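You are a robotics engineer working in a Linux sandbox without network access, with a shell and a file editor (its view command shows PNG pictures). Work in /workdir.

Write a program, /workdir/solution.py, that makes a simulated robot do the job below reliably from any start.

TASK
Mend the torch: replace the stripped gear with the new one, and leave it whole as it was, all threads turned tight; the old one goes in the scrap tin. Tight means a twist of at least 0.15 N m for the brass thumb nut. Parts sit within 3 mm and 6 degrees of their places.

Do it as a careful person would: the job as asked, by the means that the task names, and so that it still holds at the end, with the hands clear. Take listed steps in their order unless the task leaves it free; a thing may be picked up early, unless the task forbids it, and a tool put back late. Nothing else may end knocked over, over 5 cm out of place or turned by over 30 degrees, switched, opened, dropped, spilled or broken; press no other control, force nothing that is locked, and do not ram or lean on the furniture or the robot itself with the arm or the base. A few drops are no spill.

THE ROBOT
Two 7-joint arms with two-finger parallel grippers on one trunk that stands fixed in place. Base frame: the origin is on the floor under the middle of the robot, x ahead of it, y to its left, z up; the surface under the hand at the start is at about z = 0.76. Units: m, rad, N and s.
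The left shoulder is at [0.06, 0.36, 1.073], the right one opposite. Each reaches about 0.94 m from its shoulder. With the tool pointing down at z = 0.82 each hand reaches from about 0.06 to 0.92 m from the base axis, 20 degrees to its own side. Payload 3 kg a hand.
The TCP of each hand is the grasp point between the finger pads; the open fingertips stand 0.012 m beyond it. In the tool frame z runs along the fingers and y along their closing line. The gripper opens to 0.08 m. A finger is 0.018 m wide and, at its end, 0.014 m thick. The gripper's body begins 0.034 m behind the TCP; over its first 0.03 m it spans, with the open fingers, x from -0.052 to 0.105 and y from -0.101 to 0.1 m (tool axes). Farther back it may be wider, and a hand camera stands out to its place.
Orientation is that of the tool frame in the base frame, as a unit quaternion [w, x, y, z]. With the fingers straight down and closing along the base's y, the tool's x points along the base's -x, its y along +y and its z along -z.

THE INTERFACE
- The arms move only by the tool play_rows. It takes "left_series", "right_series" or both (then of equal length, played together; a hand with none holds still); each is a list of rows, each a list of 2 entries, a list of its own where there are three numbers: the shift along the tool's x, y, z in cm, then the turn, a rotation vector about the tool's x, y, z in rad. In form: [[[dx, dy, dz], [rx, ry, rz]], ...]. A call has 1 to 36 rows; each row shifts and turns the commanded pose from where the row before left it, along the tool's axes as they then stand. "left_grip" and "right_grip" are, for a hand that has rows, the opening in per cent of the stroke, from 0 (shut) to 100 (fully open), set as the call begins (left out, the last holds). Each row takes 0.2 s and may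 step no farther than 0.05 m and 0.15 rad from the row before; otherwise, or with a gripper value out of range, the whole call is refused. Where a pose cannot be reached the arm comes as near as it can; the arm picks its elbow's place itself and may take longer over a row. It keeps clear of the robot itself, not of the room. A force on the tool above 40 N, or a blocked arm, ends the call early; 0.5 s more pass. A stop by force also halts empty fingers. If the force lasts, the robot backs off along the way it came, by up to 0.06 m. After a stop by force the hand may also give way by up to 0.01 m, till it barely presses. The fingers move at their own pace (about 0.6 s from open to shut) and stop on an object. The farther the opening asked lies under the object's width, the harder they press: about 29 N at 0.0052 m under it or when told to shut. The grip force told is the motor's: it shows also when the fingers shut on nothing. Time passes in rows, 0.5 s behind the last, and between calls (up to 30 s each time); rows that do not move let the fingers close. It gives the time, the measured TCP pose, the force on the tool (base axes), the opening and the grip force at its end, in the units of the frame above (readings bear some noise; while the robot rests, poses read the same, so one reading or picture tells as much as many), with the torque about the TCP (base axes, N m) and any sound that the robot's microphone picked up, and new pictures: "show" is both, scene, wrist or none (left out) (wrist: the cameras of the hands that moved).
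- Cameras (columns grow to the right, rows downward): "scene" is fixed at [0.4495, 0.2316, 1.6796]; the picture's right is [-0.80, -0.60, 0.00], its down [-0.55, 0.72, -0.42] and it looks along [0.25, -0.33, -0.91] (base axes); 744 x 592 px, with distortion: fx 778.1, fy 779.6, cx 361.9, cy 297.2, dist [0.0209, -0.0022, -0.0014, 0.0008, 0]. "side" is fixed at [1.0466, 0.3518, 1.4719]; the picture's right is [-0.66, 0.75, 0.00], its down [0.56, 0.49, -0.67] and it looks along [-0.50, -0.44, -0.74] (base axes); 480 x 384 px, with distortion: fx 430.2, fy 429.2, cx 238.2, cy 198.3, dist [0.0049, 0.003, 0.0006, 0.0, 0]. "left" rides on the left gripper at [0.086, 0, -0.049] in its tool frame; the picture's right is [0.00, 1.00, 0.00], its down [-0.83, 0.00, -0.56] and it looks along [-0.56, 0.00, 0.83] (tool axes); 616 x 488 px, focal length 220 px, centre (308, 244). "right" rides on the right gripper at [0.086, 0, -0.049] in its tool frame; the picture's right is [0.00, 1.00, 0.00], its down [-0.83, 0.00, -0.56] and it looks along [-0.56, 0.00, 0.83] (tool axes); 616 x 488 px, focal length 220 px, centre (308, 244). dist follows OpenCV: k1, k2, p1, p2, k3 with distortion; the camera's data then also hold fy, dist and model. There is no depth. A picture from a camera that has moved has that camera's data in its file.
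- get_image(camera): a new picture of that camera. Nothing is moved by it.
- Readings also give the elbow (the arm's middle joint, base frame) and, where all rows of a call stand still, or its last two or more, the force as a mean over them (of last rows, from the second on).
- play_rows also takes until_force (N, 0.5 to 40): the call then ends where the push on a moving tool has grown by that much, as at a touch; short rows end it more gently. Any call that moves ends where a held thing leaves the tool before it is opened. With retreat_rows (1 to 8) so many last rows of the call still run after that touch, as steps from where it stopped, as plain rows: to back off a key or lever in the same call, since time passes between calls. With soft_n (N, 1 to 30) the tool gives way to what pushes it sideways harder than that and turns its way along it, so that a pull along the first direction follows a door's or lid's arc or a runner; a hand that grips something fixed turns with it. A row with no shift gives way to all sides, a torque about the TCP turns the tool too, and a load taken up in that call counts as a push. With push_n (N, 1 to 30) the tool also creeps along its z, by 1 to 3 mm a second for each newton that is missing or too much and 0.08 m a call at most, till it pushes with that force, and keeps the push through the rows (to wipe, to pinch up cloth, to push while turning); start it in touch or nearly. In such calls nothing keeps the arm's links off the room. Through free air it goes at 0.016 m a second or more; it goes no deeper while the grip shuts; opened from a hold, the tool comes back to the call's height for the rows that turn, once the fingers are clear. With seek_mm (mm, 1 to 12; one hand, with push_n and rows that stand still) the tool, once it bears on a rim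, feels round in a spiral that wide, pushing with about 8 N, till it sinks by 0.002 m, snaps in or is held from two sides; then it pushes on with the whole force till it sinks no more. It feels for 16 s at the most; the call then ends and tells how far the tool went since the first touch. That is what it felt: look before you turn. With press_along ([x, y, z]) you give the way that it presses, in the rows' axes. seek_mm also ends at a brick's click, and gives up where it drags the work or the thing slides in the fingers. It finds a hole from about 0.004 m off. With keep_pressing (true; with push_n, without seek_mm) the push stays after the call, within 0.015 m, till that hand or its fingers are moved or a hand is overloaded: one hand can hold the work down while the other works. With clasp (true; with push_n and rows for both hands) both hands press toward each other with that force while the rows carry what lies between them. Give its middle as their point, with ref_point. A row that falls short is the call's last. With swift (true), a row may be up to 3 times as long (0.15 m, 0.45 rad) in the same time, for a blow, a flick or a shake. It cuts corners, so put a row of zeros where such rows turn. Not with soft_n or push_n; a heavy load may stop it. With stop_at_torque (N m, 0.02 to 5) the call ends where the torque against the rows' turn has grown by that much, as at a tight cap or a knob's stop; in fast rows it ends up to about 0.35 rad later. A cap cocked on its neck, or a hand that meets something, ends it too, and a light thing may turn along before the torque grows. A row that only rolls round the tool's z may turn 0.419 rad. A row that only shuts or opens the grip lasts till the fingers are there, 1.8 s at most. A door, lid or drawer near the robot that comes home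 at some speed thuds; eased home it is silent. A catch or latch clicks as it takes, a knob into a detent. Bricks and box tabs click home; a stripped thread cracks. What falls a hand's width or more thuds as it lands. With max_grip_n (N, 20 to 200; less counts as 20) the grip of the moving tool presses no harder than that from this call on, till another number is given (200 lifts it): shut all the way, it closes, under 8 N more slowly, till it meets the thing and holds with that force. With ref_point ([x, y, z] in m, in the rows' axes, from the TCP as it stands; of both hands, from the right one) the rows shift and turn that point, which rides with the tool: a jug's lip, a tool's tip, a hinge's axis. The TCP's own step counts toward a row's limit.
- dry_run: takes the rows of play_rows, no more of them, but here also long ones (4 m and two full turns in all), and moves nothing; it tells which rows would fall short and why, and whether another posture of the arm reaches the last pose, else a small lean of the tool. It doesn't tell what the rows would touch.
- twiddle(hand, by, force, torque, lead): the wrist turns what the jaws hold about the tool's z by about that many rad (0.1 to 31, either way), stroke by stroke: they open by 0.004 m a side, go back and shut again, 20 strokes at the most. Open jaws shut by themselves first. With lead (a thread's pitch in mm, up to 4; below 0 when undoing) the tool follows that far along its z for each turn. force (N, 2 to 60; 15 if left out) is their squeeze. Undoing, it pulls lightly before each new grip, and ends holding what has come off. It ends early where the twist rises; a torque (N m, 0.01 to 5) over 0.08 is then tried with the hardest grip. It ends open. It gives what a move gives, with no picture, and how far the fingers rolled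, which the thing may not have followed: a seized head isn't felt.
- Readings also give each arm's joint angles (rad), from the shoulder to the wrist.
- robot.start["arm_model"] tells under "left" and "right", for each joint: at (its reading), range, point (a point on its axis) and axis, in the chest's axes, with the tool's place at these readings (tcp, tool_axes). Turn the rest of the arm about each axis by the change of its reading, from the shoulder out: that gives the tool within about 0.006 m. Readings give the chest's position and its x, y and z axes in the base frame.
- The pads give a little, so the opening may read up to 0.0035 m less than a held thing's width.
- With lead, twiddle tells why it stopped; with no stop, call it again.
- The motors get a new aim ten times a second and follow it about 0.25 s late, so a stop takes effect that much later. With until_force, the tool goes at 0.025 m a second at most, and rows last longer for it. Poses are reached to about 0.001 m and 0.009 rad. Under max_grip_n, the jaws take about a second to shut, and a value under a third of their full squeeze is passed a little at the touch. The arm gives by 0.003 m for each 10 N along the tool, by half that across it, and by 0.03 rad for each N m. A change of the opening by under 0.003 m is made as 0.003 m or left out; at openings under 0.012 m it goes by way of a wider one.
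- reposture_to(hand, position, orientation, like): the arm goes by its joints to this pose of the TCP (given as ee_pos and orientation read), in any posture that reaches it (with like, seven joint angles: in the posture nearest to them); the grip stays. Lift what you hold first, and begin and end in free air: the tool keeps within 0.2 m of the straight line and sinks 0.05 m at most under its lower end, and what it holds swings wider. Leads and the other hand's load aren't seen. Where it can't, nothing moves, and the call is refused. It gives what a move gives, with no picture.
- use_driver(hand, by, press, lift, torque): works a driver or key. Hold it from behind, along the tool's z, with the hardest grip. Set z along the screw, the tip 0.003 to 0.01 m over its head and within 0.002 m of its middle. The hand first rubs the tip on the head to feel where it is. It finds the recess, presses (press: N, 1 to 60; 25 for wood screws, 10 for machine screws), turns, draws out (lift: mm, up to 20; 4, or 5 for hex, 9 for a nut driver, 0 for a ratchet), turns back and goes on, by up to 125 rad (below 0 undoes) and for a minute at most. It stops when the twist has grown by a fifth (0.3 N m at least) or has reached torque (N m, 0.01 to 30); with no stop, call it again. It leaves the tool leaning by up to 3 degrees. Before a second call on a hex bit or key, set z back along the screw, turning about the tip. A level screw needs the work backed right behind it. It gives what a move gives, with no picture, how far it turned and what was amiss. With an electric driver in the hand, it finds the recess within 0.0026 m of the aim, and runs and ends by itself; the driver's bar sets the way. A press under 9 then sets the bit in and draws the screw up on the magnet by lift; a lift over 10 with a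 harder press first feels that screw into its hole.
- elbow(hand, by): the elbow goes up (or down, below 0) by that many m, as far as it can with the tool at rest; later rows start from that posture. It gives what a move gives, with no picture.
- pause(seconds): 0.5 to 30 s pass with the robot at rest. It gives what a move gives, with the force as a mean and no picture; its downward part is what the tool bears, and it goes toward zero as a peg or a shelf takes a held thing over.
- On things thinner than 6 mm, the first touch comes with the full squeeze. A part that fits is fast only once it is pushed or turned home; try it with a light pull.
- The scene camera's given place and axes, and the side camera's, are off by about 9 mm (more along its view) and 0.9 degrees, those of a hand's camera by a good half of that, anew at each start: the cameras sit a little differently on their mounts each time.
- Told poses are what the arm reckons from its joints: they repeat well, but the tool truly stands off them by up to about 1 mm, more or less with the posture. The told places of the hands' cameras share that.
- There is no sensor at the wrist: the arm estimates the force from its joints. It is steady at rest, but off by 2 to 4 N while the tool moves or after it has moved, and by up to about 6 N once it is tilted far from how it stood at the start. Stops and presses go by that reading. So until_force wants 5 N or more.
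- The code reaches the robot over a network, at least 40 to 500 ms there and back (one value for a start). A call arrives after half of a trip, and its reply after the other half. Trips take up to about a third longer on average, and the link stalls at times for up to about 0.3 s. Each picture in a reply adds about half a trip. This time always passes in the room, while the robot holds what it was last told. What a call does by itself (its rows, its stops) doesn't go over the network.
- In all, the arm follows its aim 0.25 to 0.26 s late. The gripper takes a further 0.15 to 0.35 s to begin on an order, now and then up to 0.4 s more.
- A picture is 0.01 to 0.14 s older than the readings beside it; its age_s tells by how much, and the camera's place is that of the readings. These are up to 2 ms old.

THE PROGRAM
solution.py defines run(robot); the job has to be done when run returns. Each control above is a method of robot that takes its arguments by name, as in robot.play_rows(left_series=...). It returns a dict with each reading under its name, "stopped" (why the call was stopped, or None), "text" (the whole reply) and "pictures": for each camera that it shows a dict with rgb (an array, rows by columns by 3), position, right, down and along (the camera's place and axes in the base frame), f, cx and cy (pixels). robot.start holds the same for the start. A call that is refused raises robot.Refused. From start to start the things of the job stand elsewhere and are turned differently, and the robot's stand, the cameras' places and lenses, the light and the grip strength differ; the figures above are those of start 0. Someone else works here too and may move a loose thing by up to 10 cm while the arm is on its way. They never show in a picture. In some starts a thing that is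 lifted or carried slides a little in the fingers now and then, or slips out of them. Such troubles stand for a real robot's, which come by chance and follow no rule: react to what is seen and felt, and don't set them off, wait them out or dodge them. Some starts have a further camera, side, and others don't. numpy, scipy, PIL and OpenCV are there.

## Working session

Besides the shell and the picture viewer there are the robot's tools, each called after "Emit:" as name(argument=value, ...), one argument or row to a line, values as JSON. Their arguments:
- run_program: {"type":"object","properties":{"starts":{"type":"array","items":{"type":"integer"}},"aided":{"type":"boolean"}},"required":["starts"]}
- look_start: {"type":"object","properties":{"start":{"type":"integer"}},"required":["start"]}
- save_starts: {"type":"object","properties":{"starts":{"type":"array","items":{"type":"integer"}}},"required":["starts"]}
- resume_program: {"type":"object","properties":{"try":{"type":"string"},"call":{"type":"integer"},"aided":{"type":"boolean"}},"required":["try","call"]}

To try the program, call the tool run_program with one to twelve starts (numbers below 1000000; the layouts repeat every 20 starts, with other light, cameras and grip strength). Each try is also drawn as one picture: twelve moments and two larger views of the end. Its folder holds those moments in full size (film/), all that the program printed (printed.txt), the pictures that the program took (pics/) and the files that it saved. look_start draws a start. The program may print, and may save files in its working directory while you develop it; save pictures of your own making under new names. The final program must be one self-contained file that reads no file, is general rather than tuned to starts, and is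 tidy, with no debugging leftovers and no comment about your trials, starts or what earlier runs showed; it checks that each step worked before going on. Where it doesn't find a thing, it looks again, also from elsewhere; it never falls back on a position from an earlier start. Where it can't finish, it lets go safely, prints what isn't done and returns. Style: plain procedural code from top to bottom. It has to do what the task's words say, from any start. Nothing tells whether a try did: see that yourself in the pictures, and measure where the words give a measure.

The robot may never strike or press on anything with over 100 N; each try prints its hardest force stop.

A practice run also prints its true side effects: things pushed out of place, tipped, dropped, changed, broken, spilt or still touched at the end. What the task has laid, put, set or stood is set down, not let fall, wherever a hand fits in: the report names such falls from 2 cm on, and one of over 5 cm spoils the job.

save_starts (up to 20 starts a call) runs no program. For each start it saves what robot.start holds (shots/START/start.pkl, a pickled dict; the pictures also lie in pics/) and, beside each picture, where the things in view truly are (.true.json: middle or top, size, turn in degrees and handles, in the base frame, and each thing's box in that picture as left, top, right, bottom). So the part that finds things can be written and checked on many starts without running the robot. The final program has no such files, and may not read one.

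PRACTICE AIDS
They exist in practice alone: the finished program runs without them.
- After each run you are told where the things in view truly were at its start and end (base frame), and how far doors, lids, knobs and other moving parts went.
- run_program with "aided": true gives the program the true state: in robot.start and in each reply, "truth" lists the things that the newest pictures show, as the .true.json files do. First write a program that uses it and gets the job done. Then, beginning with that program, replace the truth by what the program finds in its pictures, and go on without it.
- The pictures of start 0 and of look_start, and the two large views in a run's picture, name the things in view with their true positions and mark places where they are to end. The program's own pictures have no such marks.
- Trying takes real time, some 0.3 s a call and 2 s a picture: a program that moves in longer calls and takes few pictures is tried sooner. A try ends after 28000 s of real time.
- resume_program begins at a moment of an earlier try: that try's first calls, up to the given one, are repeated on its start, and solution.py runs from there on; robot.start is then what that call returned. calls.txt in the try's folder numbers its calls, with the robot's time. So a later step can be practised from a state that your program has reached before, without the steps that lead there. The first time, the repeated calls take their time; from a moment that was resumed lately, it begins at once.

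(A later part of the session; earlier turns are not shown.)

```bash
cd /workdir && cat src/d_find.py src/e_plan.py src/f_move.py
```

```text
# ---------------------------------------------------------------- calibration and search

def finger_edges(opening):
    """Points on the edges of both fingers in the tool frame, with the direction and colour step of each."""
    points, ways, steps = [], [], []
    for *ends, sign, count in FINGER_EDGES:
        start, end = np.reshape(ends, (2, 3)) * MM + [0, opening / 2, 0]
        for side in (-1, 1):
            points.append(np.linspace(start, end, count + 2)[1:-1] * [1, side, 1])
            ways.append(np.tile(unit(end - start) * [1, side, 1], (count, 1)))
            steps.append(np.tile(np.array([90.0, 20, 12]) * -side * sign, (count, 1)))
    return np.vstack(points), np.vstack(ways), np.vstack(steps)


def likely_lenses(views):
    """Of many places where the camera might sit on the hand, those that put the fingers on the strongest edges."""
    shifts = (np.array(list(np.ndindex(25, 25, 17))) - [12, 12, 8]) * [0.0015, 0.0015, 0.003] @ LENS[:3, :3].T
    score = 0
    for view in views:
        points, ways, steps = finger_edges(view["opening"])
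        spots, aside = pixels(LENS, points - shifts[:, None]), 2.5 * across(LENS, points, ways)[1]
        brightness = cv2.GaussianBlur(view["image"][..., 0], (0, 0), 1.2)
        change = sample(brightness, spots + aside) - sample(brightness, spots - aside)
        score += np.clip(np.where(steps[:, 0], change * np.sign(steps[:, 0]), abs(change) / 2), -40, 40).sum(1)
    return [frame(*shifts[index]) @ LENS for index in np.argsort(-score)[:12]]


def calibrate(hand, views):
    """Finds how the camera really sits on the hand from where the fingers show. Gives the share of edges found."""
    def settle(lens):
        for reach in (5, 3, 3, 2, 2):
            sightings = []
            for view in views:
                points, ways, steps = finger_edges(view["opening"])
                spots, normals = across(lens, points, ways)
                offsets, clarity = find_edges(view["image"], spots, normals, steps, reach)
                sightings.append((np.eye(4), points, spots + normals * offsets[:, None], normals, clarity))
            seen, share = adjust(inv(lens), inv(LENS), [0.01] * 3 + [0.012] * 3, sightings, reach / 4)
            lens = inv(seen)
        return lens, share

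    mount[hand], share = max(map(settle, likely_lenses(views)), key=lambda result: result[1])
    return share


CELL = 0.004
GRID = np.stack(np.meshgrid(np.arange(0.4, 1.15, CELL), np.arange(-0.7, 0.8, CELL), indexing="ij"), axis=-1)


def from_above(views, height, hidden_by):
    """A picture of the plane at a height over the table, made up of the nearest views, and which cells it shows."""
    points = np.dstack([GRID, np.full(GRID.shape[:2], TABLE + height)])
    picture, nearest = np.zeros(points.shape, np.float32), np.full(GRID.shape[:2], 0.6)
    for view in views:
        camera = camera_of(view)
        spots, rays = pixels(camera, points), points - camera[:3, 3]
        distance = np.linalg.norm(rays, axis=2)
        seen = (abs(spots - CENTRE) < CENTRE).all(2) & (distance < nearest)
        seen[seen] = cast(scenery(view, hidden_by)[0], camera[:3, 3], rays[seen])[1] > 1
        picture[seen] = sample(cv2.GaussianBlur(view["rgb"], (0, 0), 1), spots)[seen]
        nearest[seen] = distance[seen]
    return picture, nearest < 0.6


def border(before, after):
    """The longest straight border from one kind of cell to the other down the rows: its row at each column."""
    before, after = (cv2.erode(np.uint8(kind), np.ones((3, 1))) > 0 for kind in (before, after))
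    rows, columns = np.nonzero(before[:-6] & after[6:])
    best, line = 40, None
    for slope in np.linspace(-0.3, 0.3, 121):
        offset = rows - slope * columns + 200
        votes = np.convolve(np.bincount(np.int32(offset + 0.5), minlength=3), np.ones(3), "same")
        if votes.max() > best:
            on_line = abs(offset - votes.argmax()) < 3
            best, line = votes.max(), np.polyfit(columns[on_line], rows[on_line] + 3, 1)
    return None if line is None else np.polyval(line, np.arange(before.shape[1]))


def find_furniture(views):
    """Finds the table's near left corner and the leaflet that stands behind the work."""
    picture, seen = from_above(views, 0, {})
    brightness = picture.sum(2) + 1
    redness, yellowness = np.moveaxis(-np.diff(picture, axis=2), 2, 0) / brightness
    wood = seen & (redness > 0.14) & (yellowness < 0.24)
    pale = seen & (redness < 0.125) & (yellowness < 0.14) & (brightness > 150)
    (x0, y0), ys = GRID[0, 0], GRID[0, :, 1]
    front, end, foot = border(pale, wood), border(wood.T, pale.T), border(wood, pale)
    if front is not None:
        left = ys[-1] if end is None else y0 + CELL * end[int(np.clip(front.mean() + 20, 0, len(end) - 1))]
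        where["table"] = frame(x0 + CELL * np.interp(left, ys, front), left, TABLE, np.arctan(front[0] - front[1]))
    if foot is not None:
        seeds = [frame(x0 + CELL * row, y, TABLE, np.arctan(foot[0] - foot[1])) for row, y in zip(foot[::12], ys[::12])]
        fits = [fit(views, ["leaflet"], seed, [0.01, 0.05, MM, MM, 0.02, 0.03], (16, 8, 4)) for seed in seeds]
        pose, share = max(fits, key=lambda result: result[1])
        if share > 0.5:
            where["leaflet"] = pose


# How to search for a thing: the colour, height and width of its main patch, and how many turns of 30 degrees to try.
LOOKS = {"body": ("yellow", 0.04, 0.06, 12), "cover": ("yellow", 0.035, 0.06, 12), "tin": ("tin", 0.012, 0.06, 6),
         "bridge": ("blue", 0.004, 0.035, 6), "new gear": ("orange", 0.008, 0.028, 0),
         "old gear": ("umber", 0.006, 0.036, 0), "head nut": ("yellow", 0.012, 0.02, 0),
         "tail nut": ("yellow", 0.012, 0.02, 0)}


def resting(name):
    """How far a thing on the table may be from a fair guess, in shift and turn."""
    return [0.03, 0.03, 0.0015, 0.006, 0.006, 0.5] if LOOKS[name][3] else [0.03, 0.03, 0.0001, 0.002, 0.002, 0.001]


def search(views, names):
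    """Looks for things that move as one anywhere on the table. Gives the first one's pose and the share found."""
    colour, height, width, turns = LOOKS[names[0]]
    picture, seen = from_above(views, height, {name: pose for name, pose in where.items() if name not in names})
    x, y, _ = np.moveaxis(carry(inv(where["table"]), np.dstack([GRID, 0 * seen])), 2, 0)
    seen = np.float32(seen & (x > 0.004) & (x < 0.45) & (y < -0.004))
    tint = picture @ OPPONENT.T @ unit(OPPONENT @ np.subtract(COLOURS[colour], COLOURS["wood"]))
    middle, around = (cv2.blur(tint * seen, (size, size)) / (cv2.blur(seen, (size, size)) + 0.1)
                      for size in (int(width / CELL), int(3 * width / CELL)))
    contrast = (middle - around) * seen
    best = np.eye(4), 0.0
    for _ in range(8):
        if contrast.max() < 5 or best[1] > 0.8:
            break
        spot = GRID[np.unravel_index(contrast.argmax(), contrast.shape)]
        contrast[np.linalg.norm(GRID - spot, axis=2) < width] = 0
        view = min(views, key=lambda view: np.linalg.norm(camera_of(view)[:3, 3] - [*spot, TABLE]))
        for yaw in np.arange(max(turns, 1)) * np.pi / 6:
            pose, _ = fit([view], names, frame(*spot, TABLE, yaw), resting(names[0]), (20, 12, 6) if turns else (6, 4))
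            result = fit([view], names, level(pose), resting(names[0]), (4, 2))
            best = max(best, result, key=lambda result: result[1])
    return best


# ---------------------------------------------------------------- room and reach

DOWN = np.diag([-1.0, 1, -1, 1])
SIDE = {"left": 1, "right": -1}
AMPLE, SCANT = 0.01, 0.003
SHAPES = {name: np.array([solid[2] for solid in solids]) for name, solids in SOLIDS.items()}
HAND = np.array([solid[2] for solid in finger_solids(0.032) + [
    box(None, -52, 35, -102, 102, -130, -34), box(None, 30, 106, -30, 30, -110, -34),
    box(None, -58, 58, -58, 58, -330, -130)]])

# Where each part sits in the torch.
SEATS = {"body": frame(), "old gear": frame(PIN * MM, 0, 0.012), "new gear": frame(PIN * MM, 0, 0.012),
         "bridge": frame(DOWELS * MM, 0, 0.031), "cover": frame(0, 0, 0.012), "crank": frame(AXLE * MM, 0, 0.012),
         "head nut": frame(STUDS[0] * MM, 0, 0.051), "tail nut": frame(STUDS[1] * MM, 0, 0.051)}
NUTS = ("head nut", "tail nut")
ROUND = NUTS + ("old gear", "new gear")

# How each part is gripped, in mm: the TCP's x and z in the part, the opening to come with, the opening once shut.
GRIPS = {"head nut": (0, 17.5, 32, 23.5), "tail nut": (0, 17.5, 32, 23.5), "old gear": (0, 22, 24, 12.3),
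         "new gear": (0, 22, 24, 12.3), "bridge": (0, 19.5, 22, 9.5), "cover": (-4, 54.5, 28, 13.5),
         "crank": (0, 69, 32, 19.2)}
LEANS = (0, 0.3, -0.3, -0.5, -0.7)
TURNS = np.arange(24) * np.pi / 12
SWING = 1.65

torch = [name for name in SEATS if name != "new gear"]


def with_riders(name):
    return ["cover", "crank"] if name == "cover" else [name]


def group(name):
    """The things that now move as one with the named thing, the leading one first."""
    return list(torch) if name in torch else with_riders(name)


def relocate(names, pose):
    change = pose @ inv(where[names[0]])
    for name in names:
        where[name] = change @ where[name]


def bulk(names):
    return np.concatenate([where[name] @ SHAPES[name] for name in names])


def obstacles(ignored=()):
    names = [name for name in where if name not in (*ignored, "table")]
    return bulk(names) if names else frame(z=-10)[None]


def gap(ones, others):
    """A lower bound on the distance between two sets of boxes; below 0 where they may overlap."""
    def apart(ones, others):
        half = np.linalg.norm(ones[:, :3, :3], axis=1)
        local = abs(inv(ones)[:, None, :3] @ others[None])
        return ((local[..., 3] - 1 - local[..., :3].sum(3)) * half[:, None]).max(2)

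    return np.maximum(apart(ones, others), apart(others, ones).T).min()


def shoulder(hand):
    return np.array([0.06, 0.36 * SIDE[hand], 1.073])


def middle_heading(hand, pose):
    x, y, _ = pose[:3, 3] - shoulder(hand)
    return np.arctan2(y, x) - 0.8 * SIDE[hand]


def heading(hand, pose):
    """The hand's yaw, counted on from the middle of its wrist's range."""
    middle = middle_heading(hand, pose)
    return middle + wrap(yaw_of(pose @ DOWN) - middle)


def spare_reach(hand, pose):
    wrist, axis = carry(pose, [0, 0, -0.2104]) - shoulder(hand), pose[:3, 2]
    wrist -= 0.088 * unit(wrist - (wrist @ axis) * axis)
    return min(0.714 - np.linalg.norm(wrist), 0.1 * (2.85 - abs(heading(hand, pose) - middle_heading(hand, pose))))


def room(hand, pose, blocks):
    """How far a pose of the hand is from touching something or from being out of reach."""
    spare = spare_reach(hand, pose)
    return spare if spare < 0 else min(spare, gap(pose @ HAND, blocks))


def grip_on(name, pose, turn=0.0, lean=0.0):
    """The hand's pose for gripping a part that stands at pose."""
    x, z = np.array(GRIPS[name][:2]) * MM
    tips = frame(*carry(pose, [x, 0, z - 0.012 + 0.006 * abs(lean)]), yaw_of(pose) + turn)
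    return tips @ twist(turn=(0, -lean, 0)) @ frame(z=0.012) @ DOWN


def best_grip(hand, name, pose, lean=0.0, either_way=False, ignored=()):
    """The room that the best grip on a loose part at pose leaves, and the hand's turn against the part for it."""
    blocks = obstacles([*with_riders(name), *ignored])
    turns = TURNS if name in ROUND else TURNS[::12] if either_way else TURNS[:1]

    def merit(turn):
        grip = grip_on(name, pose, turn, lean)
        return min(room(hand, grip, blocks), 2 * AMPLE) - 0.0002 * abs(heading(hand, grip) + 0.8 * SIDE[hand]), turn

    return max(map(merit, turns))


def on_table(shapes):
    """How far the boxes stay from the table's front edge and left end, and before the line of the leaflet's foot."""
    local = inv(where["table"]) @ shapes
    low, high = (local[:, :2, 3] + side * abs(local[:, :2, :3]).sum(2) for side in (-1, 1))
    depth = (inv(where["table"]) @ where["leaflet"])[0, 3] if "leaflet" in where else 0.25
    return min(low[:, 0].min(), -high[:, 1].max(), depth + 0.01 - high[:, 0].max())


def work_poses(body):
    """Poses that the left hand has to take at a torch that lies at body."""
    poses = [grip_on(name, body @ SEATS[name]) for name in ("new gear", "bridge", "cover")]
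    poses += [grip_on("crank", body @ SEATS["crank"], turn) for turn in np.linspace(0, SWING, 5)]
    return poses + [grip_on(nut, body @ SEATS[nut], yaw - yaw_of(body)) for nut in NUTS for yaw in (-1.1, 0, 1.1)]


def best_torch_place():
    """The nearest place for the torch that gives the left hand room and reach for the work."""
    blocks, shapes = obstacles(torch + ["new gear"]), bulk(["body"])

    def merit(shift):
        moved = frame(*shift) @ shapes
        rooms = np.minimum([room("left", pose, blocks) for pose in work_poses(frame(*shift) @ where["body"])], 0.014)
        worst = min(rooms[:8].min(), rooms[9::3].min(), gap(moved, blocks), on_table(moved) + 0.025)
        return worst + 0.3 * rooms.mean() - 0.05 * np.hypot(*shift) - 0.002 * shift.any()

    shifts = [np.array(cell) * 0.007 - 0.042 for cell in np.ndindex(13, 13)]
    return frame(*max((shift.round(4) for shift in shifts if np.hypot(*shift) < 0.046), key=merit)) @ where["body"]


def shortfall(spare):
    """The detour that it is worth to get ample room instead."""
    return 6000 * (AMPLE - spare) ** 2


def free_spot(hand, name, near, turn=0.0, lean=0.0, kept_free=()):
    """A place on the table where a hand with this grip can set a part down and the left hand take it upright.
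    Gives the room there and the part's pose."""
    blocks = obstacles(with_riders(name))
    taken = np.concatenate([blocks, *kept_free])
    shapes = inv(where[name]) @ bulk(with_riders(name))
    spots = [carry(where["table"], [x, y, 0]) for x in np.arange(0.03, 0.28, 0.015) for y in np.arange(-0.03, -0.9, -0.02)]

    def distance(spot):
        stretch = np.linalg.norm((spot - shoulder("left"))[:2])
        return np.linalg.norm(spot[:2] - near[:2, 3]) + 0.7 * max(stretch - 0.7, 0)

    checks = [lambda pose: min(spare_reach(hand, grip_on(name, pose, turn, lean)), on_table(pose @ shapes) - 0.01),
              lambda pose: gap(pose @ shapes, taken) - 0.005,
              lambda pose: room(hand, grip_on(name, pose, turn, lean), blocks),
              lambda pose: AMPLE if (hand, turn, lean) == ("left", 0, 0) else best_grip("left", name, pose)[0]]
    least, best = np.inf, None
    for spot in sorted(spots, key=distance):
        for yaw in TURNS[::2]:
            pose, spare = frame(*spot, yaw), AMPLE
            cost = distance(spot) + 0.02 * abs(wrap(yaw - yaw_of(where[name])))
            for check in checks:
                if cost + shortfall(spare) < least:
                    spare = min(spare, check(pose))
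            if cost + shortfall(spare) < least:
                least, best = cost + shortfall(spare), (spare, pose)
    return best


# ---------------------------------------------------------------- moving and looking

STILL = [[0, 0, 0], [0, 0, 0]]
# Ways round an obstacle: how much higher, how much nearer to the robot, and what part of the turn is made by halfway.
DETOURS = sorted(product(np.arange(0, 0.2, 0.012), (0, 0.04, 0.08), (0.5, 0, 1)), key=lambda way: way[0] + way[1])
RESTS = {hand: frame(0.45, 0.45 * side, 1.03) @ DOWN for hand, side in SIDE.items()}

state = {}
tool = {}
held = {"left": {}, "right": {}}
lens_offsets = {"left": [], "right": []}


class Stuck(Exception):
    pass


def set_tool(hand, pose):
    tool[hand] = pose
    where.update({name: pose @ offset for name, offset in held[hand].items()})


def note(reply):
    state["reply"] = reply
    for hand in SIDE:
        w, x, y, z = reply[hand + "_orientation"]
        set_tool(hand, twist(reply[hand + "_ee_pos"], Rotation.from_quat([x, y, z, w]).as_rotvec()))


def width(hand):
    return state["reply"][hand + "_grip_width"]


def play(hand, rows, opening=None, **options):
    """Plays rows for one hand and tells why they were stopped, or None."""
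    if opening is not None:
        options[hand + "_grip"] = opening / 0.08 * 100
    for first in range(0, len(rows), 36):
        note(state["robot"].play_rows(**{hand + "_series": rows[first:first + 36]}, **options))
        if state["reply"]["stopped"]:
            break
    return state["reply"]["stopped"]


def set_fingers(hand, opening, **options):
    play(hand, [STILL], opening, **options)


def look(hand):
    play(hand, [STILL], show="wrist")
    picture = state["reply"]["pictures"][hand]
    axes = np.transpose([picture[axis] for axis in ("right", "down", "along")])
    camera = twist(picture["position"], Rotation.from_matrix(axes).as_rotvec())
    lens_offsets[hand].append(untwist(inv(tool[hand] @ LENS) @ camera))
    set_tool(hand, camera @ inv(LENS @ twist(*np.mean(lens_offsets[hand], axis=0).reshape(2, 3))))
    return make_view(hand, picture["rgb"], tool[hand], width(hand))


def raised(pose, height):
    return frame(z=height) @ pose


def between(hand, start, end, step):
    """Poses along the straight way from start to end, without start, turning within the wrist's range."""
    start, end = (np.r_[pose[:3, 3], heading(hand, pose), untwist(inv(level(pose @ DOWN)) @ pose @ DOWN)[3:]]
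                  for pose in (start, end))
    count = int(max(np.linalg.norm((end - start)[:3]) / step, np.linalg.norm((end - start)[3:]) / 0.13)) + 1
    return [frame(*way[:4]) @ twist(turn=way[4:]) @ DOWN for way in np.linspace(start, end, count + 1)[1:]]


def route(hand, targets, step):
    poses = [tool[hand]]
    for target in targets:
        poses += between(hand, poses[-1], target, step)
    return poses


def move(hand, *targets, step=0.02, **options):
    poses = route(hand, targets, step)
    changes = [untwist(inv(one) @ other) for one, other in zip(poses, poses[1:])]
    return play(hand, [[list(change[:3] * 100), list(change[3:])] for change in changes], **options)


def feel(hand, target, force=7):
    """Moves slowly, and only until the hand touches something."""
    return move(hand, target, step=0.004, until_force=force)


def roll(hand, angle, rate=0.4, rise=0.0, **options):
    """Turns the hand about its own axis, counterclockwise as seen from above, after drawing it back by rise."""
    count = int(abs(angle) / rate) + 1
    back = [[[0, 0, -100 * rise], [0, 0, 0]]] if rise else []
    return play(hand, back + [[[0, 0, 0], [0, 0, -angle / count]]] * count, **options)


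def travel(hand, target, **options):
    """Goes up, over and down to target, as low as leaves the hand and its load clear. The other hand makes way."""
    other = "right" if hand == "left" else "left"
    if target is not RESTS[hand] and np.linalg.norm((tool[other] - RESTS[other])[:3, 3]) > 0.03:
        travel(other, RESTS[other])
    blocks = obstacles(held[hand])
    moving = np.concatenate([HAND] + [offset @ SHAPES[name] for name, offset in held[hand].items()])
    best = -np.inf, None
    for rise, back, part in DETOURS:
        top = max(tool[hand][2, 3], target[2, 3]) + rise
        first, last = (raised(pose, top - pose[2, 3]) for pose in (tool[hand], target))
        way = [first] + between(hand, first, last, 0.02)
        middle = way[round(part * (len(way) - 1))].copy()
        middle[:3, 3] = (first + last)[:3, 3] / 2 - [back, 0, 0]
        cruise = between(hand, first, middle, 0.02) + between(hand, middle, last, 0.02)
        clearance = min(min(gap(pose @ moving, blocks), spare_reach(hand, pose) + 0.012) for pose in cruise)
        best = max(best, (clearance - 0.02 * (rise + back), [first, middle, last]), key=lambda option: option[0])
        if best[0] > 0.007:
            break
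    return move(hand, *best[1], target, step=0.02 if held[hand] else 0.03, **options)
```

```bash
cd /workdir && cat src/g_handle.py src/h_steps.py src/i_run.py
```

```text
# ---------------------------------------------------------------- finding, taking and setting down

HOVER = 0.05
SURE = 0.6


def overlook(hand, y, ahead=0.0, **options):
    """A picture from high over the table's front edge."""
    edge = carry(where["table"], [0, y - where["table"][1, 3], 0])[0] if "table" in where else 0.5
    travel(hand, frame(edge + ahead, y, 1.0) @ DOWN, **options)
    return look(hand)


def survey():
    """Calibrates the hands' cameras and finds the table, the leaflet, the torch, the tin and the new gear."""
    where.update({name: frame(z=-10) @ SEATS[name] for name in torch})
    find_furniture([overlook("left", 0.3)])
    for ahead, aside in ((0.01, 0), (0.05, 0.06), (-0.04, -0.06)):
        views, calibrated = [], True
        for hand, ys in (("right", (-0.3, -0.16, -0.02)), ("left", (0.06, 0.22, 0.38))):
            views += [overlook(hand, y + aside, ahead, opening=opening) for y, opening in zip(ys, (0.075, 0.05, 0.03))]
            calibrated &= calibrate(hand, views[-3:]) > 0.75
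        find_furniture(views)
        missing = ["body", "tin", "new gear"]
        for name in list(missing) if "table" in where else []:
            pose, share = search(views, group(name))
            if share > SURE:
                where.setdefault(name, pose)
                relocate(group(name), pose)
                missing.remove(name)
        if calibrated and not missing and "leaflet" in where:
            return
    if missing or not calibrated:
        raise Stuck("not seen: " + ", ".join(missing or ["the fingers"]))


def find(hand, name):
    """Sees where a thing on the table now is, from elsewhere if need be. Tells whether it was where it was thought."""
    names = group(name)
    before = where[names[0]]
    views = [look(hand)]
    pose, share = fit(views, names, level(before), resting(names[0]))
    stayed = share > SURE and np.linalg.norm((pose - before)[:2, 3]) < 0.012
    if share <= SURE:
        pose, share = search(views, names)
    for aside, ahead in ((0, 0.03), (0.1, 0), (-0.1, 0), (0, 0.07)):
        if share <= SURE:
            views.append(overlook(hand, before[1, 3] + aside, ahead))
            pose, share = search(views[-1:], names)
    if share <= SURE:
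        raise Stuck(f"the {names[0]} is nowhere to be seen")
    if name == "bridge" and name not in torch and abs(wrap(yaw_of(pose) - yaw_of(before))) > np.pi / 2:
        pose = pose @ frame(yaw=np.pi)
    relocate(names, pose)
    return stayed


def shut_on(hand, name):
    """Shuts the fingers and tells whether they have stopped on the part."""
    set_fingers(hand, 0, max_grip_n=20 if name in ("old gear", "new gear") else 50)
    return abs(width(hand) - GRIPS[name][3] * MM) < 0.0025


def release(hand, name):
    set_fingers(hand, GRIPS[name][2] * MM)
    held[hand] = {}
    move(hand, raised(tool[hand], HOVER), step=0.012)


def grasp(hand, name, turn=0.0, lean=0.0):
    """Comes over a part, looks at it once more and grips it. Tells whether that worked."""
    travel(hand, raised(grip_on(name, where[name], turn, lean), HOVER), opening=GRIPS[name][2] * MM)
    if not find(hand, name):
        return False
    grip = grip_on(name, where[name], turn, lean)
    move(hand, raised(grip, 0.03), step=0.008)
    feel(hand, grip)
    if np.linalg.norm((tool[hand] - grip)[:3, 3]) < 0.003 and shut_on(hand, name):
        return True
    release(hand, name)
    return False


def hold(hand, names):
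    held[hand] = {name: inv(tool[hand]) @ where[name] for name in names}


def still_held(hand, view):
    """Sees how the load sits in the fingers. If it has slipped out, finds it again and tells False."""
    names = list(held[hand])
    name = names[0]
    if view["opening"] < 0.6 * GRIPS[name][3] * MM:
        held[hand] = {}
        relocate(names, level(where[name]))
        set_fingers(hand, GRIPS[name][2] * MM)
        find(hand, name)
        return False
    slack = [0.0001, 0.0001, 0.002, 0.002, 0.01, 0.001] if name in ROUND else [0.002, 0.001, 0.002, 0.01, 0.05, 0.02]
    pose, share = fit([view], [name], where[name], slack, (12, 6, 3, 2))
    if share > SURE:
        relocate(names, pose)
        hold(hand, names)
    return True


def lift(hand, name):
    """Lifts the gripped part straight off the table or out of the torch. Tells whether it has come along."""
    names = with_riders(name)
    height = STATIONS[name][0][0] * MM if name in torch else 0.02
    torch[:] = [part for part in torch if part not in names]
    hold(hand, names)
    move(hand, raised(tool[hand], height), step=0.005)
    return still_held(hand, look(hand))


def set_down(hand, name, goal):
    """Carries the load to goal and sets it down. Tells whether it stayed in the fingers till then."""
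    travel(hand, raised(goal @ inv(held[hand][name]), 0.03))
    if not still_held(hand, look(hand)):
        return False
    feel(hand, raised(goal @ inv(held[hand][name]), -0.002))
    release(hand, name)
    return True


def park(name, near, kept_free=()):
    spare, spot = free_spot("left", name, near, kept_free=kept_free)
    if spare < -0.005:
        raise Stuck(f"there is no room on the table for the {name}")
    set_down("left", name, spot)


def ways_to_grip(name):
    """Ways to grip a loose part as (room, turn, hand, lean), the plainest first."""
    ways = [(*best_grip(hand, name, where[name], lean, True), hand, lean) for hand in SIDE for lean in LEANS]
    return sorted(ways, key=lambda way: 0.005 * abs(way[3]) + 0.001 * (way[2] == "right") - min(way[0], 0.005))


def bring_near(name, near, kept_free=()):
    """Moves a loose part, with either hand, to where the left hand can take it upright."""
    for spare, turn, hand, lean in ways_to_grip(name):
        if spare > 0:
            spare, spot = free_spot(hand, name, near, turn, lean, kept_free)
            if spare > SCANT:
                return grasp(hand, name, turn, lean) and lift(hand, name) and set_down(hand, name, spot)
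    raise Stuck(f"the {name} lies where no hand can get at it")


def pick(name):
    """Takes a part into the left hand, upright and the way round in which it goes into the torch."""
    for _ in range(6):
        spare, turn = (AMPLE, 0) if name in torch else best_grip("left", name, where[name])
        where[name] = where[name] @ frame(yaw=turn)
        if spare < SCANT:
            bring_near(name, where[name])
        elif grasp("left", name) and lift("left", name):
            return
    raise Stuck(f"the {name} could not be picked up")


# ---------------------------------------------------------------- work at the torch

# Stops on a part's way in, in mm: height over its seat, and shift toward the tail that keeps it off the head's flange.
STATIONS = {"old gear": [(60, 0)], "new gear": [(60, 0), (20, 0)], "bridge": [(42, 0), (14, 0)],
            "cover": [(65, 2.5), (34, 2.5), (20, 0)], "head nut": [(30, 0), (11, 0)], "tail nut": [(30, 0), (11, 0)]}
THREAD, PITCH = 0.0062, 0.001
TIGHT = 0.25


def follow_torch(view):
    """Follows small shifts of the torch while the hand works at it."""
    pose, share = fit([view], torch, where["body"], [0.003, 0.003, 0.001, 0.004, 0.004, 0.03], (12, 6, 3, 2))
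    if share > SURE:
        relocate(torch, pose)


def seen_in_torch(name, view, turn=0.1):
    """Where a part is seen against its seat, as shift and turn, or None."""
    slack = [0.0001, 0.0001, 0.003, 0.01, 0.01, 0.001] if name in ROUND else [0.003, 0.003, 0.003, 0.05, 0.05, turn]
    pose, share = fit([view], [name], where[name], slack, (12, 6, 3, 2))
    return untwist(inv(where["body"] @ SEATS[name]) @ pose) if share > SURE else None


def slide_torch(goal):
    """Slides the whole torch over the table by its head nut."""
    for _ in range(4):
        if np.linalg.norm((goal - where["body"])[:2, 3]) < 0.006:
            return
        if grasp("left", "head nut", -yaw_of(where["head nut"])):
            move("left", frame(*(goal - where["body"])[:2, 3]) @ tool["left"], step=0.004)
            relocate(torch, frame(*(goal - where["body"])[:2, 3]) @ where["body"])
            release("left", "head nut")
            find("left", "body")


def make_room():
    """Brings the new gear and the torch to where the left hand can work. Gives the shift that takes the torch back."""
    goal = best_torch_place()
    shift = (goal - where["body"])[:3, 3]
    future = frame(*shift) @ bulk(torch)
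    for _ in range(4):
        in_the_way = shift.any() and gap(bulk(["new gear"]), future) < 0.02
        if not in_the_way and best_grip("left", "new gear", where["new gear"])[0] > SCANT:
            break
        bring_near("new gear", where["new gear"], [future])
    slide_torch(goal)
    return frame(*-shift)


def swing_crank(goal):
    """Turns the crank by its hub until it stands at the angle goal against the torch."""
    for _ in range(5):
        angle = wrap(yaw_of(where["crank"]) - yaw_of(where["body"]))
        if abs(angle - goal) < (0.2 if goal else 0.04):
            return
        if grasp("left", "crank"):
            roll("left", goal - angle, 0.08)
            where["crank"] = where["crank"] @ frame(yaw=goal - angle)
            release("left", "crank")
            view = look("left")
            follow_torch(view)
            seen = seen_in_torch("crank", view, 0.5)
            if seen is not None:
                where["crank"] = where["body"] @ SEATS["crank"] @ frame(yaw=seen[5])
    raise Stuck("the crank would not turn")


def stroke_limits(nut):
    """The least and greatest heading between which the left hand can turn freely over a nut."""
    seat, blocks = where["body"] @ SEATS[nut], obstacles(torch + [nut])
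    yaws = middle_heading("left", seat) + np.arange(-2.3, 2.31, 0.1)
    rooms = np.array([room("left", grip_on(nut, seat, yaw - yaw_of(seat)), blocks) for yaw in yaws])
    changes = np.flatnonzero(np.diff(np.r_[0, rooms > SCANT, 0]))
    first, after = max(changes.reshape(-1, 2), key=lambda run: run[1] - run[0], default=(0, 0))
    if after - first < 4:
        raise Stuck(f"there is no room to turn the {nut}")
    return yaws[first], yaws[after - 1]


def nut_seat(nut, yaw, rise):
    return SEATS[nut] @ frame(z=rise, yaw=yaw - yaw_of(where["body"]))


def regrip(nut, yaw, rise):
    """Opens round a nut that stands rise over its seat, turns back to yaw, finds its middle and grips it again."""
    set_fingers("left", GRIPS[nut][2] * MM)
    roll("left", yaw - heading("left", tool["left"]), rise=0.01)
    where[nut] = where["body"] @ nut_seat(nut, yaw, rise)
    view = look("left")
    follow_torch(view)
    seen_in_torch(nut, view)
    move("left", grip_on(nut, where[nut]), step=0.004)
    if not shut_on("left", nut):
        raise Stuck(f"the {nut} is not between the fingers")


def turn_nut(angle, rate=0.4, **options):
    """Gives the turns made and why the stroke was stopped."""
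    start = heading("left", tool["left"])
    stopped = roll("left", angle, rate, **options)
    return abs(heading("left", tool["left"]) - start) / (2 * np.pi), stopped


def comes_off(nut):
    """Lifts the gripped nut a little and sees whether the torch stays on the table."""
    grip = tool["left"]
    move("left", raised(grip, 0.005), step=0.002)
    rest = [name for name in torch if name != nut]
    pose, _ = fit([look("left")], rest, where["body"], [0.003, 0.003, 0.005, 0.03, 0.03, 0.03], (12, 6, 3, 2))
    if ((pose - where["body"]) @ SEATS[nut])[2, 3] < 0.002:
        return True
    move("left", grip, step=0.002)
    return False


def unscrew(nut):
    """Undoes a nut stroke by stroke and lifts it off. Tells whether it is in the hand."""
    for _ in range(4):
        low, high = stroke_limits(nut)
        if grasp("left", nut, low - yaw_of(where[nut])):
            break
    else:
        raise Stuck(f"the {nut} could not be gripped")
    turns = turn_nut(min(high - low, 0.5), 0.08, push_n=10)[0]
    while turns < 12:
        turns += turn_nut(high - heading("left", tool["left"]))[0]
        if turns > THREAD / PITCH + 0.3 and comes_off(nut):
            where[nut] = where["body"] @ nut_seat(nut, high, THREAD + 0.005)
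            return lift("left", nut)
        low, high = stroke_limits(nut)
        regrip(nut, low, min(turns * PITCH, THREAD))
    raise Stuck(f"the {nut} would not come off")


def insert(name, seat):
    """Lowers the held part to seat, a pose in the torch, looking on the way. Tells whether it got there."""
    def aim(height, shift=0):
        return where["body"] @ frame(shift * MM, 0, height * MM) @ seat @ inv(held["left"][name])

    for _ in range(4):
        travel("left", aim(*STATIONS[name][0]))
        if not find("left", "body"):
            continue
        for station in STATIONS[name]:
            feel("left", aim(*station))
            view = look("left")
            follow_torch(view)
            if not still_held("left", view):
                return False
        feel("left", aim(*STATIONS[name][-1]))
        feel("left", aim(-2.5))
        if (where[name] - where["body"] @ seat)[2, 3] < 0.002:
            return True
        move("left", raised(tool["left"], (aim(*STATIONS[name][0]) - tool["left"])[2, 3]), step=0.005)
    raise Stuck(f"the {name} would not go in")


def mount_part(name):
    """Puts a part from the table into its place in the torch, and sees that it sits there."""
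    for _ in range(4):
        pick(name)
        if insert(name, SEATS[name]):
            torch.extend(held["left"])
            release("left", name)
            view = look("left")
            follow_torch(view)
            seen = seen_in_torch(name, view)
            if seen is not None and np.linalg.norm(seen[:3]) < 0.0025 and np.linalg.norm(seen[3:5]) < 0.07:
                return relocate(with_riders(name), where["body"] @ SEATS[name])
    raise Stuck(f"the {name} does not sit in its place")


def tighten(nut, turns):
    """Turns the gripped nut, which is about so many turns from home, until it holds against the twist twice."""
    stops = 0
    while turns > -3:
        low, high = stroke_limits(nut)
        stroke = heading("left", tool["left"]) - low
        if turns > 1.1:
            made, stopped = turn_nut(-min(stroke, (turns - 1) * 2 * np.pi), push_n=10, stop_at_torque=TIGHT)
        else:
            made, stopped = turn_nut(-min(stroke, 1.6), 0.06, push_n=10, stop_at_torque=TIGHT)
        turns -= made
        stops = stops + 1 if stopped else 0
        if stops == 2:
            return release("left", nut)
        regrip(nut, high, max(turns, 0) * PITCH)
    raise Stuck(f"the {nut} would not come tight")


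def screw_on(nut):
    for _ in range(4):
        pick(nut)
        if insert(nut, nut_seat(nut, stroke_limits(nut)[1], THREAD)):
            torch.append(nut)
            held["left"] = {}
            return tighten(nut, THREAD / PITCH)
    raise Stuck(f"the {nut} could not be put on")


def in_tin():
    x, y, _ = (inv(where["tin"]) @ where["old gear"])[:3, 3]
    return abs(x) < 0.035 and abs(y) < 0.028


def tin_goal(hand, turn, lean):
    """The room that a hand with this grip has in the tin, and the old gear's pose there."""
    middle = where["tin"][:2, 3]
    goal = frame(*middle + 0.006 * unit(shoulder(hand)[:2] - middle), TABLE + 0.002)
    spare, yaw = best_grip(hand, "old gear", goal, lean, ignored=["tin"])
    return spare, goal @ frame(yaw=yaw - turn)


def scrap_old_gear():
    for _ in range(6):
        ways = [(min(spare, tin_goal(hand, turn, lean)[0], 0.008) - 0.005 * abs(lean), turn, hand, lean)
                for spare, turn, hand, lean in ways_to_grip("old gear")]
        spare, turn, hand, lean = max(ways, key=lambda way: way[0])
        if spare < -0.01:
            bring_near("old gear", where["tin"])
        elif grasp(hand, "old gear", turn, lean) and lift(hand, "old gear"):
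            for _ in range(3):
                spare, goal = tin_goal(hand, turn, lean)
                if spare < -0.01:
                    goal = free_spot(hand, "old gear", where["old gear"], turn, lean)[1]
                    break
                travel(hand, raised(goal @ inv(held[hand]["old gear"]), HOVER))
                if find(hand, "tin"):
                    goal = tin_goal(hand, turn, lean)[1]
                    break
            if set_down(hand, "old gear", goal):
                find(hand, "old gear")
        if in_tin():
            return
    raise Stuck("the old gear is not in the tin")


# ---------------------------------------------------------------- the job

def room_needed(name):
    """The space that the hand will need at the torch and at the other parts while this one lies on the table."""
    poses = work_poses(where["body"])[:2]
    for part in {"new gear", "bridge"} - {name, *torch}:
        poses.append(grip_on(part, where[part], best_grip("left", part, where[part])[1]))
    return [pose @ HAND for pose in poses]


def later_spots():
    """The space that the cover, the bridge and the old gear will take up on the table."""
    now, parts = dict(where), list(torch)
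    for nut in NUTS:
        relocate([nut], frame(z=-10))
    for name, near in (("cover", "body"), ("bridge", "body"), ("old gear", "tin")):
        relocate(with_riders(name), free_spot("left", name, where[near], kept_free=room_needed(name))[1])
        torch.remove(name)
    taken = bulk(["cover", "crank", "bridge", "old gear"])
    where.update(now)
    torch[:] = parts
    return taken


def take_nuts_off():
    taken = later_spots()
    for nut in NUTS:
        if unscrew(nut):
            park(nut, where[nut], [taken])


def take_out(name, near):
    pick(name)
    park(name, near, room_needed(name))


def let_go():
    for hand in SIDE:
        if held[hand]:
            name = next(iter(held[hand]))
            set_down(hand, name, free_spot(hand, name, where[name])[1])
        set_fingers(hand, max(width(hand) + 0.008, 0.024))
        travel(hand, RESTS[hand])


def run(robot):
    state["robot"] = robot
    note(robot.start)
    try:
        survey()
        way_back = make_room()
        swing_crank(SWING)
        take_nuts_off()
        take_out("cover", where["body"])
        take_out("bridge", where["body"])
        take_out("old gear", where["tin"])
        mount_part("new gear")
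        mount_part("bridge")
        mount_part("cover")
        screw_on("tail nut")
        screw_on("head nut")
        swing_crank(0)
        scrap_old_gear()
        slide_torch(way_back @ where["body"])
        print("Done.")
    except (Stuck, robot.Refused) as trouble:
        print("Not done:", trouble)
    let_go()
```

```bash
cd /workdir && cat mk.py dbg.py ed.py dev.py t5.py lg.sh tl.sh; cat x1.py
```

```text
"""mk.py [final] [stop=N] [ck=path] [extra=file]"""
import sys,glob,base64
o=dict(a.split('=') if '=' in a else (a,1) for a in sys.argv[1:])
s=''.join(open(f).read() for f in sorted(glob.glob('/workdir/src/*.py')))
if 'final' not in o:
    if 'extra' in o: s+='\n'+open(o['extra']).read()
    steps=('survey','make_room','swing_crank','take_nuts_off','take_out','mount_part','screw_on','scrap_old_gear','slide_torch')
    s+=f"\n_STOP={o.get('stop',0)}\n_STEPS={steps!r}\n_CK={base64.b64encode(open(o['ck'],'rb').read()) if 'ck' in o else None!r}\n"+open('/workdir/dbg.py').read()
open('/workdir/solution.py','w').write(s)

# ================= dev only
import pickle as _pk, time as _time, sys as _sys, base64 as _b64
np.set_printoptions(precision=1,suppress=True,linewidth=220)
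_D={'calls':0,'fits':[],'depth':0,'t0':_time.time(),'log':open('log.txt','w'),'truth':None,'quiet':0}
def _log(*a):
    print('  '*_D['depth']+' '.join(str(x) for x in a),file=_D['log'],flush=True)
def _pp(T): return f"({T[0,3]*1e3:.1f} {T[1,3]*1e3:.1f} {T[2,3]*1e3:.1f} y{np.degrees(yaw_of(T)):.1f})"
def _short(x):
    if isinstance(x,np.ndarray): return _pp(x) if x.shape==(4,4) else (str(x*1e3) if x.size<8 else 'arr')
    if isinstance(x,(float,np.floating)): return '%.4f'%x
    if isinstance(x,dict): return 'view'
    if isinstance(x,(list,tuple)): return '['+', '.join(_short(y) for y in x[:5])+']'
    return str(x)
_play=play
def play(hand,rows,opening=None,**o):
    _D['calls']+=(len(rows)+35)//36; s=_play(hand,rows,opening,**o); r=state['reply']
    if r.get('truth'): _D['truth']=r['truth']
    if not o.get('show') or s:
        _log(f"#{_D['calls']} [{r['clock']:.0f}] {hand[0]} n={len(rows)} {'' if opening is None else opening} {o or ''} {_pp(tool[hand]@DOWN)} F={r[hand+'_ft_force']} Tz={r[hand+'_ft_torque'][2]} w={r[hand+'_grip_width']} g={r[hand+'_grasp_force']}",'STOP: '+str(s) if s else '',[l for l in r['text'].split('\n') if 'sound' in l or 'short' in l] or '')
    return s
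_look=look
def look(hand):
    v=_look(hand); v['call']=_D['calls']; v['truth']=state['reply'].get('truth')
    for n in list(held[hand])[:1]: _log(f"look@{v['call']} held {n}",_err(n,where[n],v['truth']),f"w={v['opening']}")
    return v
_TN={'body':'torch body','cover':'torch cover','old gear':'stripped gear','new gear':'new gear','bridge':'bridge','tin':'scrap tin','head nut':'thumb nut','tail nut':'thumb nut'}
def _err(name,pose,tr):
    c=[o for o in tr or [] if name in _TN and _TN[name] in o['name'] and o.get('centre') and o.get('foot_top_z')]
    if not c: return ''
    p=carry(pose,[-.027 if name=='body' else 0,0,0]); o=min(c,key=lambda o:np.hypot(*(p[:2]-o['centre'][:2])))
    e=np.r_[p[:2]-o['centre'][:2],p[2]-o['foot_top_z'][0]]*1e3
    return f"err {e} {'' if name in ROUND else round(np.degrees(wrap(yaw_of(pose)-np.radians(o['yaw']))),1)} tilt {o.get('tilt')}"
_fit=fit
def fit(views,names,guess,slack,*a):
    pose,share=_fit(views,names,guess,slack,*a)
    if not _D['quiet']:
        _log(f"fit@{views[-1]['call']} {names[0]} q={share:.2f} {_pp(pose)} d={untwist(inv(guess)@pose)*1e3}",_err(names[0],pose,views[-1]['truth']))
        _D['fits'].append(dict(views=[{k:v[k] for k in ('hand','tool','opening','call','truth')} for v in views],names=list(names),guess=guess,slack=slack,a=a,where=dict(where),mount=dict(mount),pose=pose,share=share))
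    return pose,share
def _wrap(name,quiet=0,ck=0):
    f=globals()[name]
    def g(*a,**k):
        t=_time.time(); _log('>',name,*map(_short,a)); _D['depth']+=1; _D['quiet']+=quiet
        try: r=f(*a,**k)
        finally: _D['depth']-=1; _D['quiet']-=quiet
        if r is not None or ck: _log('<',name,_short(r),'%.0fs'%(_time.time()-t))
        if ck and _D['depth']==0:
            _D.setdefault('res',[]).append(r); _pk.dump(_D['fits'],open('fits.pkl','wb'))
            _pk.dump(dict(where=where,torch=torch,held=held,mount=mount,lens_offsets=lens_offsets,calls=_D['calls'],res=_D['res'],state={k:v for k,v in state.items() if k not in('robot','reply')}),open(f"ck{len(_D['res'])}.pkl",'wb'))
            print(f"ck{len(_D['res'])} {name} {a[0] if a and isinstance(a[0],str) else ''} call {_D['calls']} t={state['reply']['clock']:.0f} real={_time.time()-_D['t0']:.0f}")
            if len(_D['res'])==_STOP: raise SystemExit
        return r
    def h(*a,**k):
        if ck and _D['depth']==0 and _D.get('skip'): return _D['skip'].pop(0)
        return g(*a,**k)
    globals()[name]=h
for _n in ('search','find_furniture','calibrate'): _wrap(_n,quiet=1)
for _n in _STEPS: _wrap(_n,ck=1)
for _n in ('find','grasp','lift','set_down','park','bring_near','pick','unscrew','insert','tighten','comes_off','free_spot','best_torch_place','tin_goal'): 
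    if _n in globals(): _wrap(_n)
_run=run
def run(robot):
    if _CK:
        c=_pk.loads(_b64.b64decode(_CK)); where.update(c['where']); torch[:]=c['torch']; held.update(c['held']); mount.update(c['mount']); lens_offsets.update(c['lens_offsets']); state.update(c['state'])
        _D['calls']=c['calls']; _D['res']=list(c['res']); _D['skip']=list(c['res'])
    try: _run(robot)
    except SystemExit: pass
    finally: _pk.dump(_D['fits'],open('fits.pkl','wb'))
def sub(f,a,b,n=1):
    f='/workdir/'+f
    s=open(f).read(); assert a in s,(f,a); open(f,'w').write(s.replace(a,b) if n==0 else s.replace(a,b,n))
import sys,glob,os,pickle,time,json; sys.path.insert(0,'/workdir')
for f in sorted(glob.glob('/workdir/src/*.py')): exec(compile(open(f).read(),f,'exec'))
from tools import tile,label,zoom,start,truth
from PIL import Image
np.set_printoptions(precision=2,suppress=True,linewidth=200)
def rundir(r): return sorted(glob.glob(f'/workdir/runs/{r}'))[-1]
def picfiles(run,h): return [f for f in sorted(glob.glob(f'{rundir(run)}/pics/*_{h}.png'),key=lambda f:int(f.split('/')[-1].split('_')[0])) if not f.endswith(f'/000_{h}.png')]
def PV(run,h,k,opening,tool=None):
    f=picfiles(run,h)[k]
    if tool is None:
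        c=json.load(open(f[:-4]+'.json')); tool=twist(c['position'],Rotation.from_matrix(np.transpose([c[a] for a in('right','down','along')])).as_rotvec())@inv(LENS)
    v=make_view(h,np.array(Image.open(f).convert('RGB')),tool,opening); v['name']=run[:3]+run[9:]+f' {h[0]}{k}'; return v
def drawfit(v,names,k=3,pad=25,box_=None,poses=None):
    P,n,st,src=visible_edges(v,names,poses or where); uv=pixels(camera_of(v),P)
    if len(P)==0: return v['rgb'].copy()
    o,c=find_edges(v['image'],uv,n,st,3)
    x0,y0=np.maximum(uv.min(0)-pad,0).astype(int); x1,y1=np.minimum(uv.max(0)+pad,[616,488]).astype(int)
    if box_: x0,y0,x1,y1=box_
    z=zoom(v['rgb'],x0,y0,x1,y1,k,.8,0)
    for (a,b),oo,cc in zip(uv,o,c): cv2.circle(z,(int((a-x0+.5)*k),int((b-y0+.5)*k)),1,(0,255,0) if cc>0 and abs(oo)<1.5 else (255,0,255),-1)
    return label(z,v.get('name',''),col=(0,255,255))
def fits(run): return pickle.load(open(rundir(run)+'/fits.pkl','rb'))
_maps={}
def picmap(run):
    if run not in _maps:
        fs=sorted([f for f in glob.glob(f'{rundir(run)}/pics/*.png') if f.endswith(('left.png','right.png')) and not f.split('/')[-1].startswith('000')],key=lambda f:int(f.split('/')[-1].split('_')[0]))
        import re
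        L=[(int(n),int(k)) for n,k in re.findall(r'#(\d+) \[\d+\] . n=(\d+)',open(rundir(run)+'/log.txt').read())]
        cov={c for n,k in L for c in range(n-(k+35)//36+1,n+1)}; first=min(cov)
        looks=[c for c in range(first,max(cov)+3) if c not in cov]
        if first>2:
            looks=[c for c in looks if c<=max(max(cov),max(F['views'][-1]['call'] for F in fits(run)))]; fs=fs[-len(looks):]
        _maps[run]=dict(zip(looks,fs))
    return _maps[run]
def loadview(run,v):
    f=v.get('file') and rundir(run)+'/'+v['file'] or picmap(run)[v['call']]
    w=make_view(v['hand'],np.array(Image.open(f).convert('RGB')),v['tool'],v['opening']); w['name']=f"{run[:3]}s{run[9:]}@{v['call']}"; w['truth']=v['truth']; w['call']=v['call']; w['file']=f
    return w
def restore(run,F):
    where.clear(); where.update(F['where']); mount.update(F['mount']); return [loadview(run,v) for v in F['views']]
def posed(names,pose): return {**where,**{n:pose@inv(where[names[0]])@where[n] for n in names}}
from dev import *
import sys
ims=[]
for spec in sys.argv[2:]:
  run,calls=spec.split(':'); 
  for c in map(int,calls.split(',')):
    Fs=[F for F in fits(run) if F['views'][-1]['call']==c]; F=Fs[-1]
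    v=restore(run,F)[-1]; h=int(sys.argv[1])
    u=pixels(camera_of(v),F['guess'][:3,3]+[0,0,.008]).astype(int); u=np.clip(u,h,[616-h,488-h])
    ims.append(drawfit(v,F['names'],k=max(1,round(200/h)),box_=(u[0]-h,u[1]-h,u[0]+h,u[1]+h),poses=posed(F['names'],F['pose'])))
tile(ims,4,'v/a.png')
# lg.sh run from-pattern to-pattern
sed -n "/$2/,/$3/p" runs/$1/log.txt | grep -v "tin_goal" | sed "s/stopped in row//; s/(left hand)://; s/the force on the tool changed.*/TOUCH/; s/{'until_force': 7}/uf/; s/ tilt 0//; s/^ *//; s/ Tz=[-0-9.]*//; s/ g=[0-9.]*//; s/  */ /g; s/{'max_grip_n': \([0-9]*\)}/g\1/" | grep -v "^[<>] find" | cut -c1-${4:-150}
# tl.sh run pattern : compact tighten log
sed -n "/> tighten $2/,/< screw_on/p" runs/$1/log.txt | grep -v "nut q=" | grep "push_n\|body q" | sed "s/{'push_n': 10, 'stop_at_torque': 0.25}//; s/stopped in row//; s/(left hand)://; s/the torque grew.*/TQ/; s/d=\[.*\] err/err/; s/ tilt 0//; s/^ *//; s/g=[0-9.]* *//" | paste - - | cut -c1-220
def _tr(name,near):
    c=[o for o in state['reply'].get('truth') or [] if name in o['name']]
    o=min(c,key=lambda o:np.hypot(*(np.array(o['centre'][:2])-near[:2,3]))) if c else None
    return o and (o['yaw'],o['centre'][2])
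def take_nuts_off():
    out=open('exp.txt','w')
    def rep(tag,nut):
        r=state['reply']; snd=[l for l in r['text'].split('\n') if 'sound' in l or 'crack' in l]
        print(f"{tag:10s} hand {np.degrees(heading('left',tool['left'])):7.2f} z {tool['left'][2,3]*1e3:.1f} Fz {r['left_ft_force'][2]:5.1f} Tz {r['left_ft_torque'][2]:5.2f} w {r['left_grip_width']*1e3:.1f} g {r['left_grasp_force']:.0f} torch {np.degrees(yaw_of(where['body'])):.2f} nut {_tr('thumb',where[nut])}",snd or '',r['stopped'] or '',file=out,flush=True)
    first=True
    for nut in NUTS:
        low,high=stroke_limits(nut)
        grasp('left',nut,high-yaw_of(where[nut]))
        print(nut,file=out)
        for P in (6,12,18,26):
            play('left',[STILL]*5,push_n=P)
            if first: print(state['reply']['text'],file=out); first=False
            follow_torch(look('left')); y0=yaw_of(where['body']); rep(f'P{P} start',nut)
            for k in range(12):
                play('left',[[[0,0,0],[0,0,.035]]]*2+[STILL]*5,push_n=P); r=state['reply']; T=r['left_ft_torque'][2]; snd=[l for l in r['text'].split('\n') if 'sound' in l or 'crack' in l]
                follow_torch(look('left')); rep(f'{T:5.2f}',nut)
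                if snd: print(snd,file=out)
                if yaw_of(where['body'])<y0-.04: break
            note(state['robot'].pause(seconds=2)); rep('pause',nut)
            play('left',[STILL]*5,.032); rep('open',nut)
            note(state['robot'].pause(seconds=2)); rep('pause',nut)
            where[nut]=where['body']@nut_seat(nut,high,0)
            regrip(nut,high,0)
        release('left',nut)
    raise SystemExit
```

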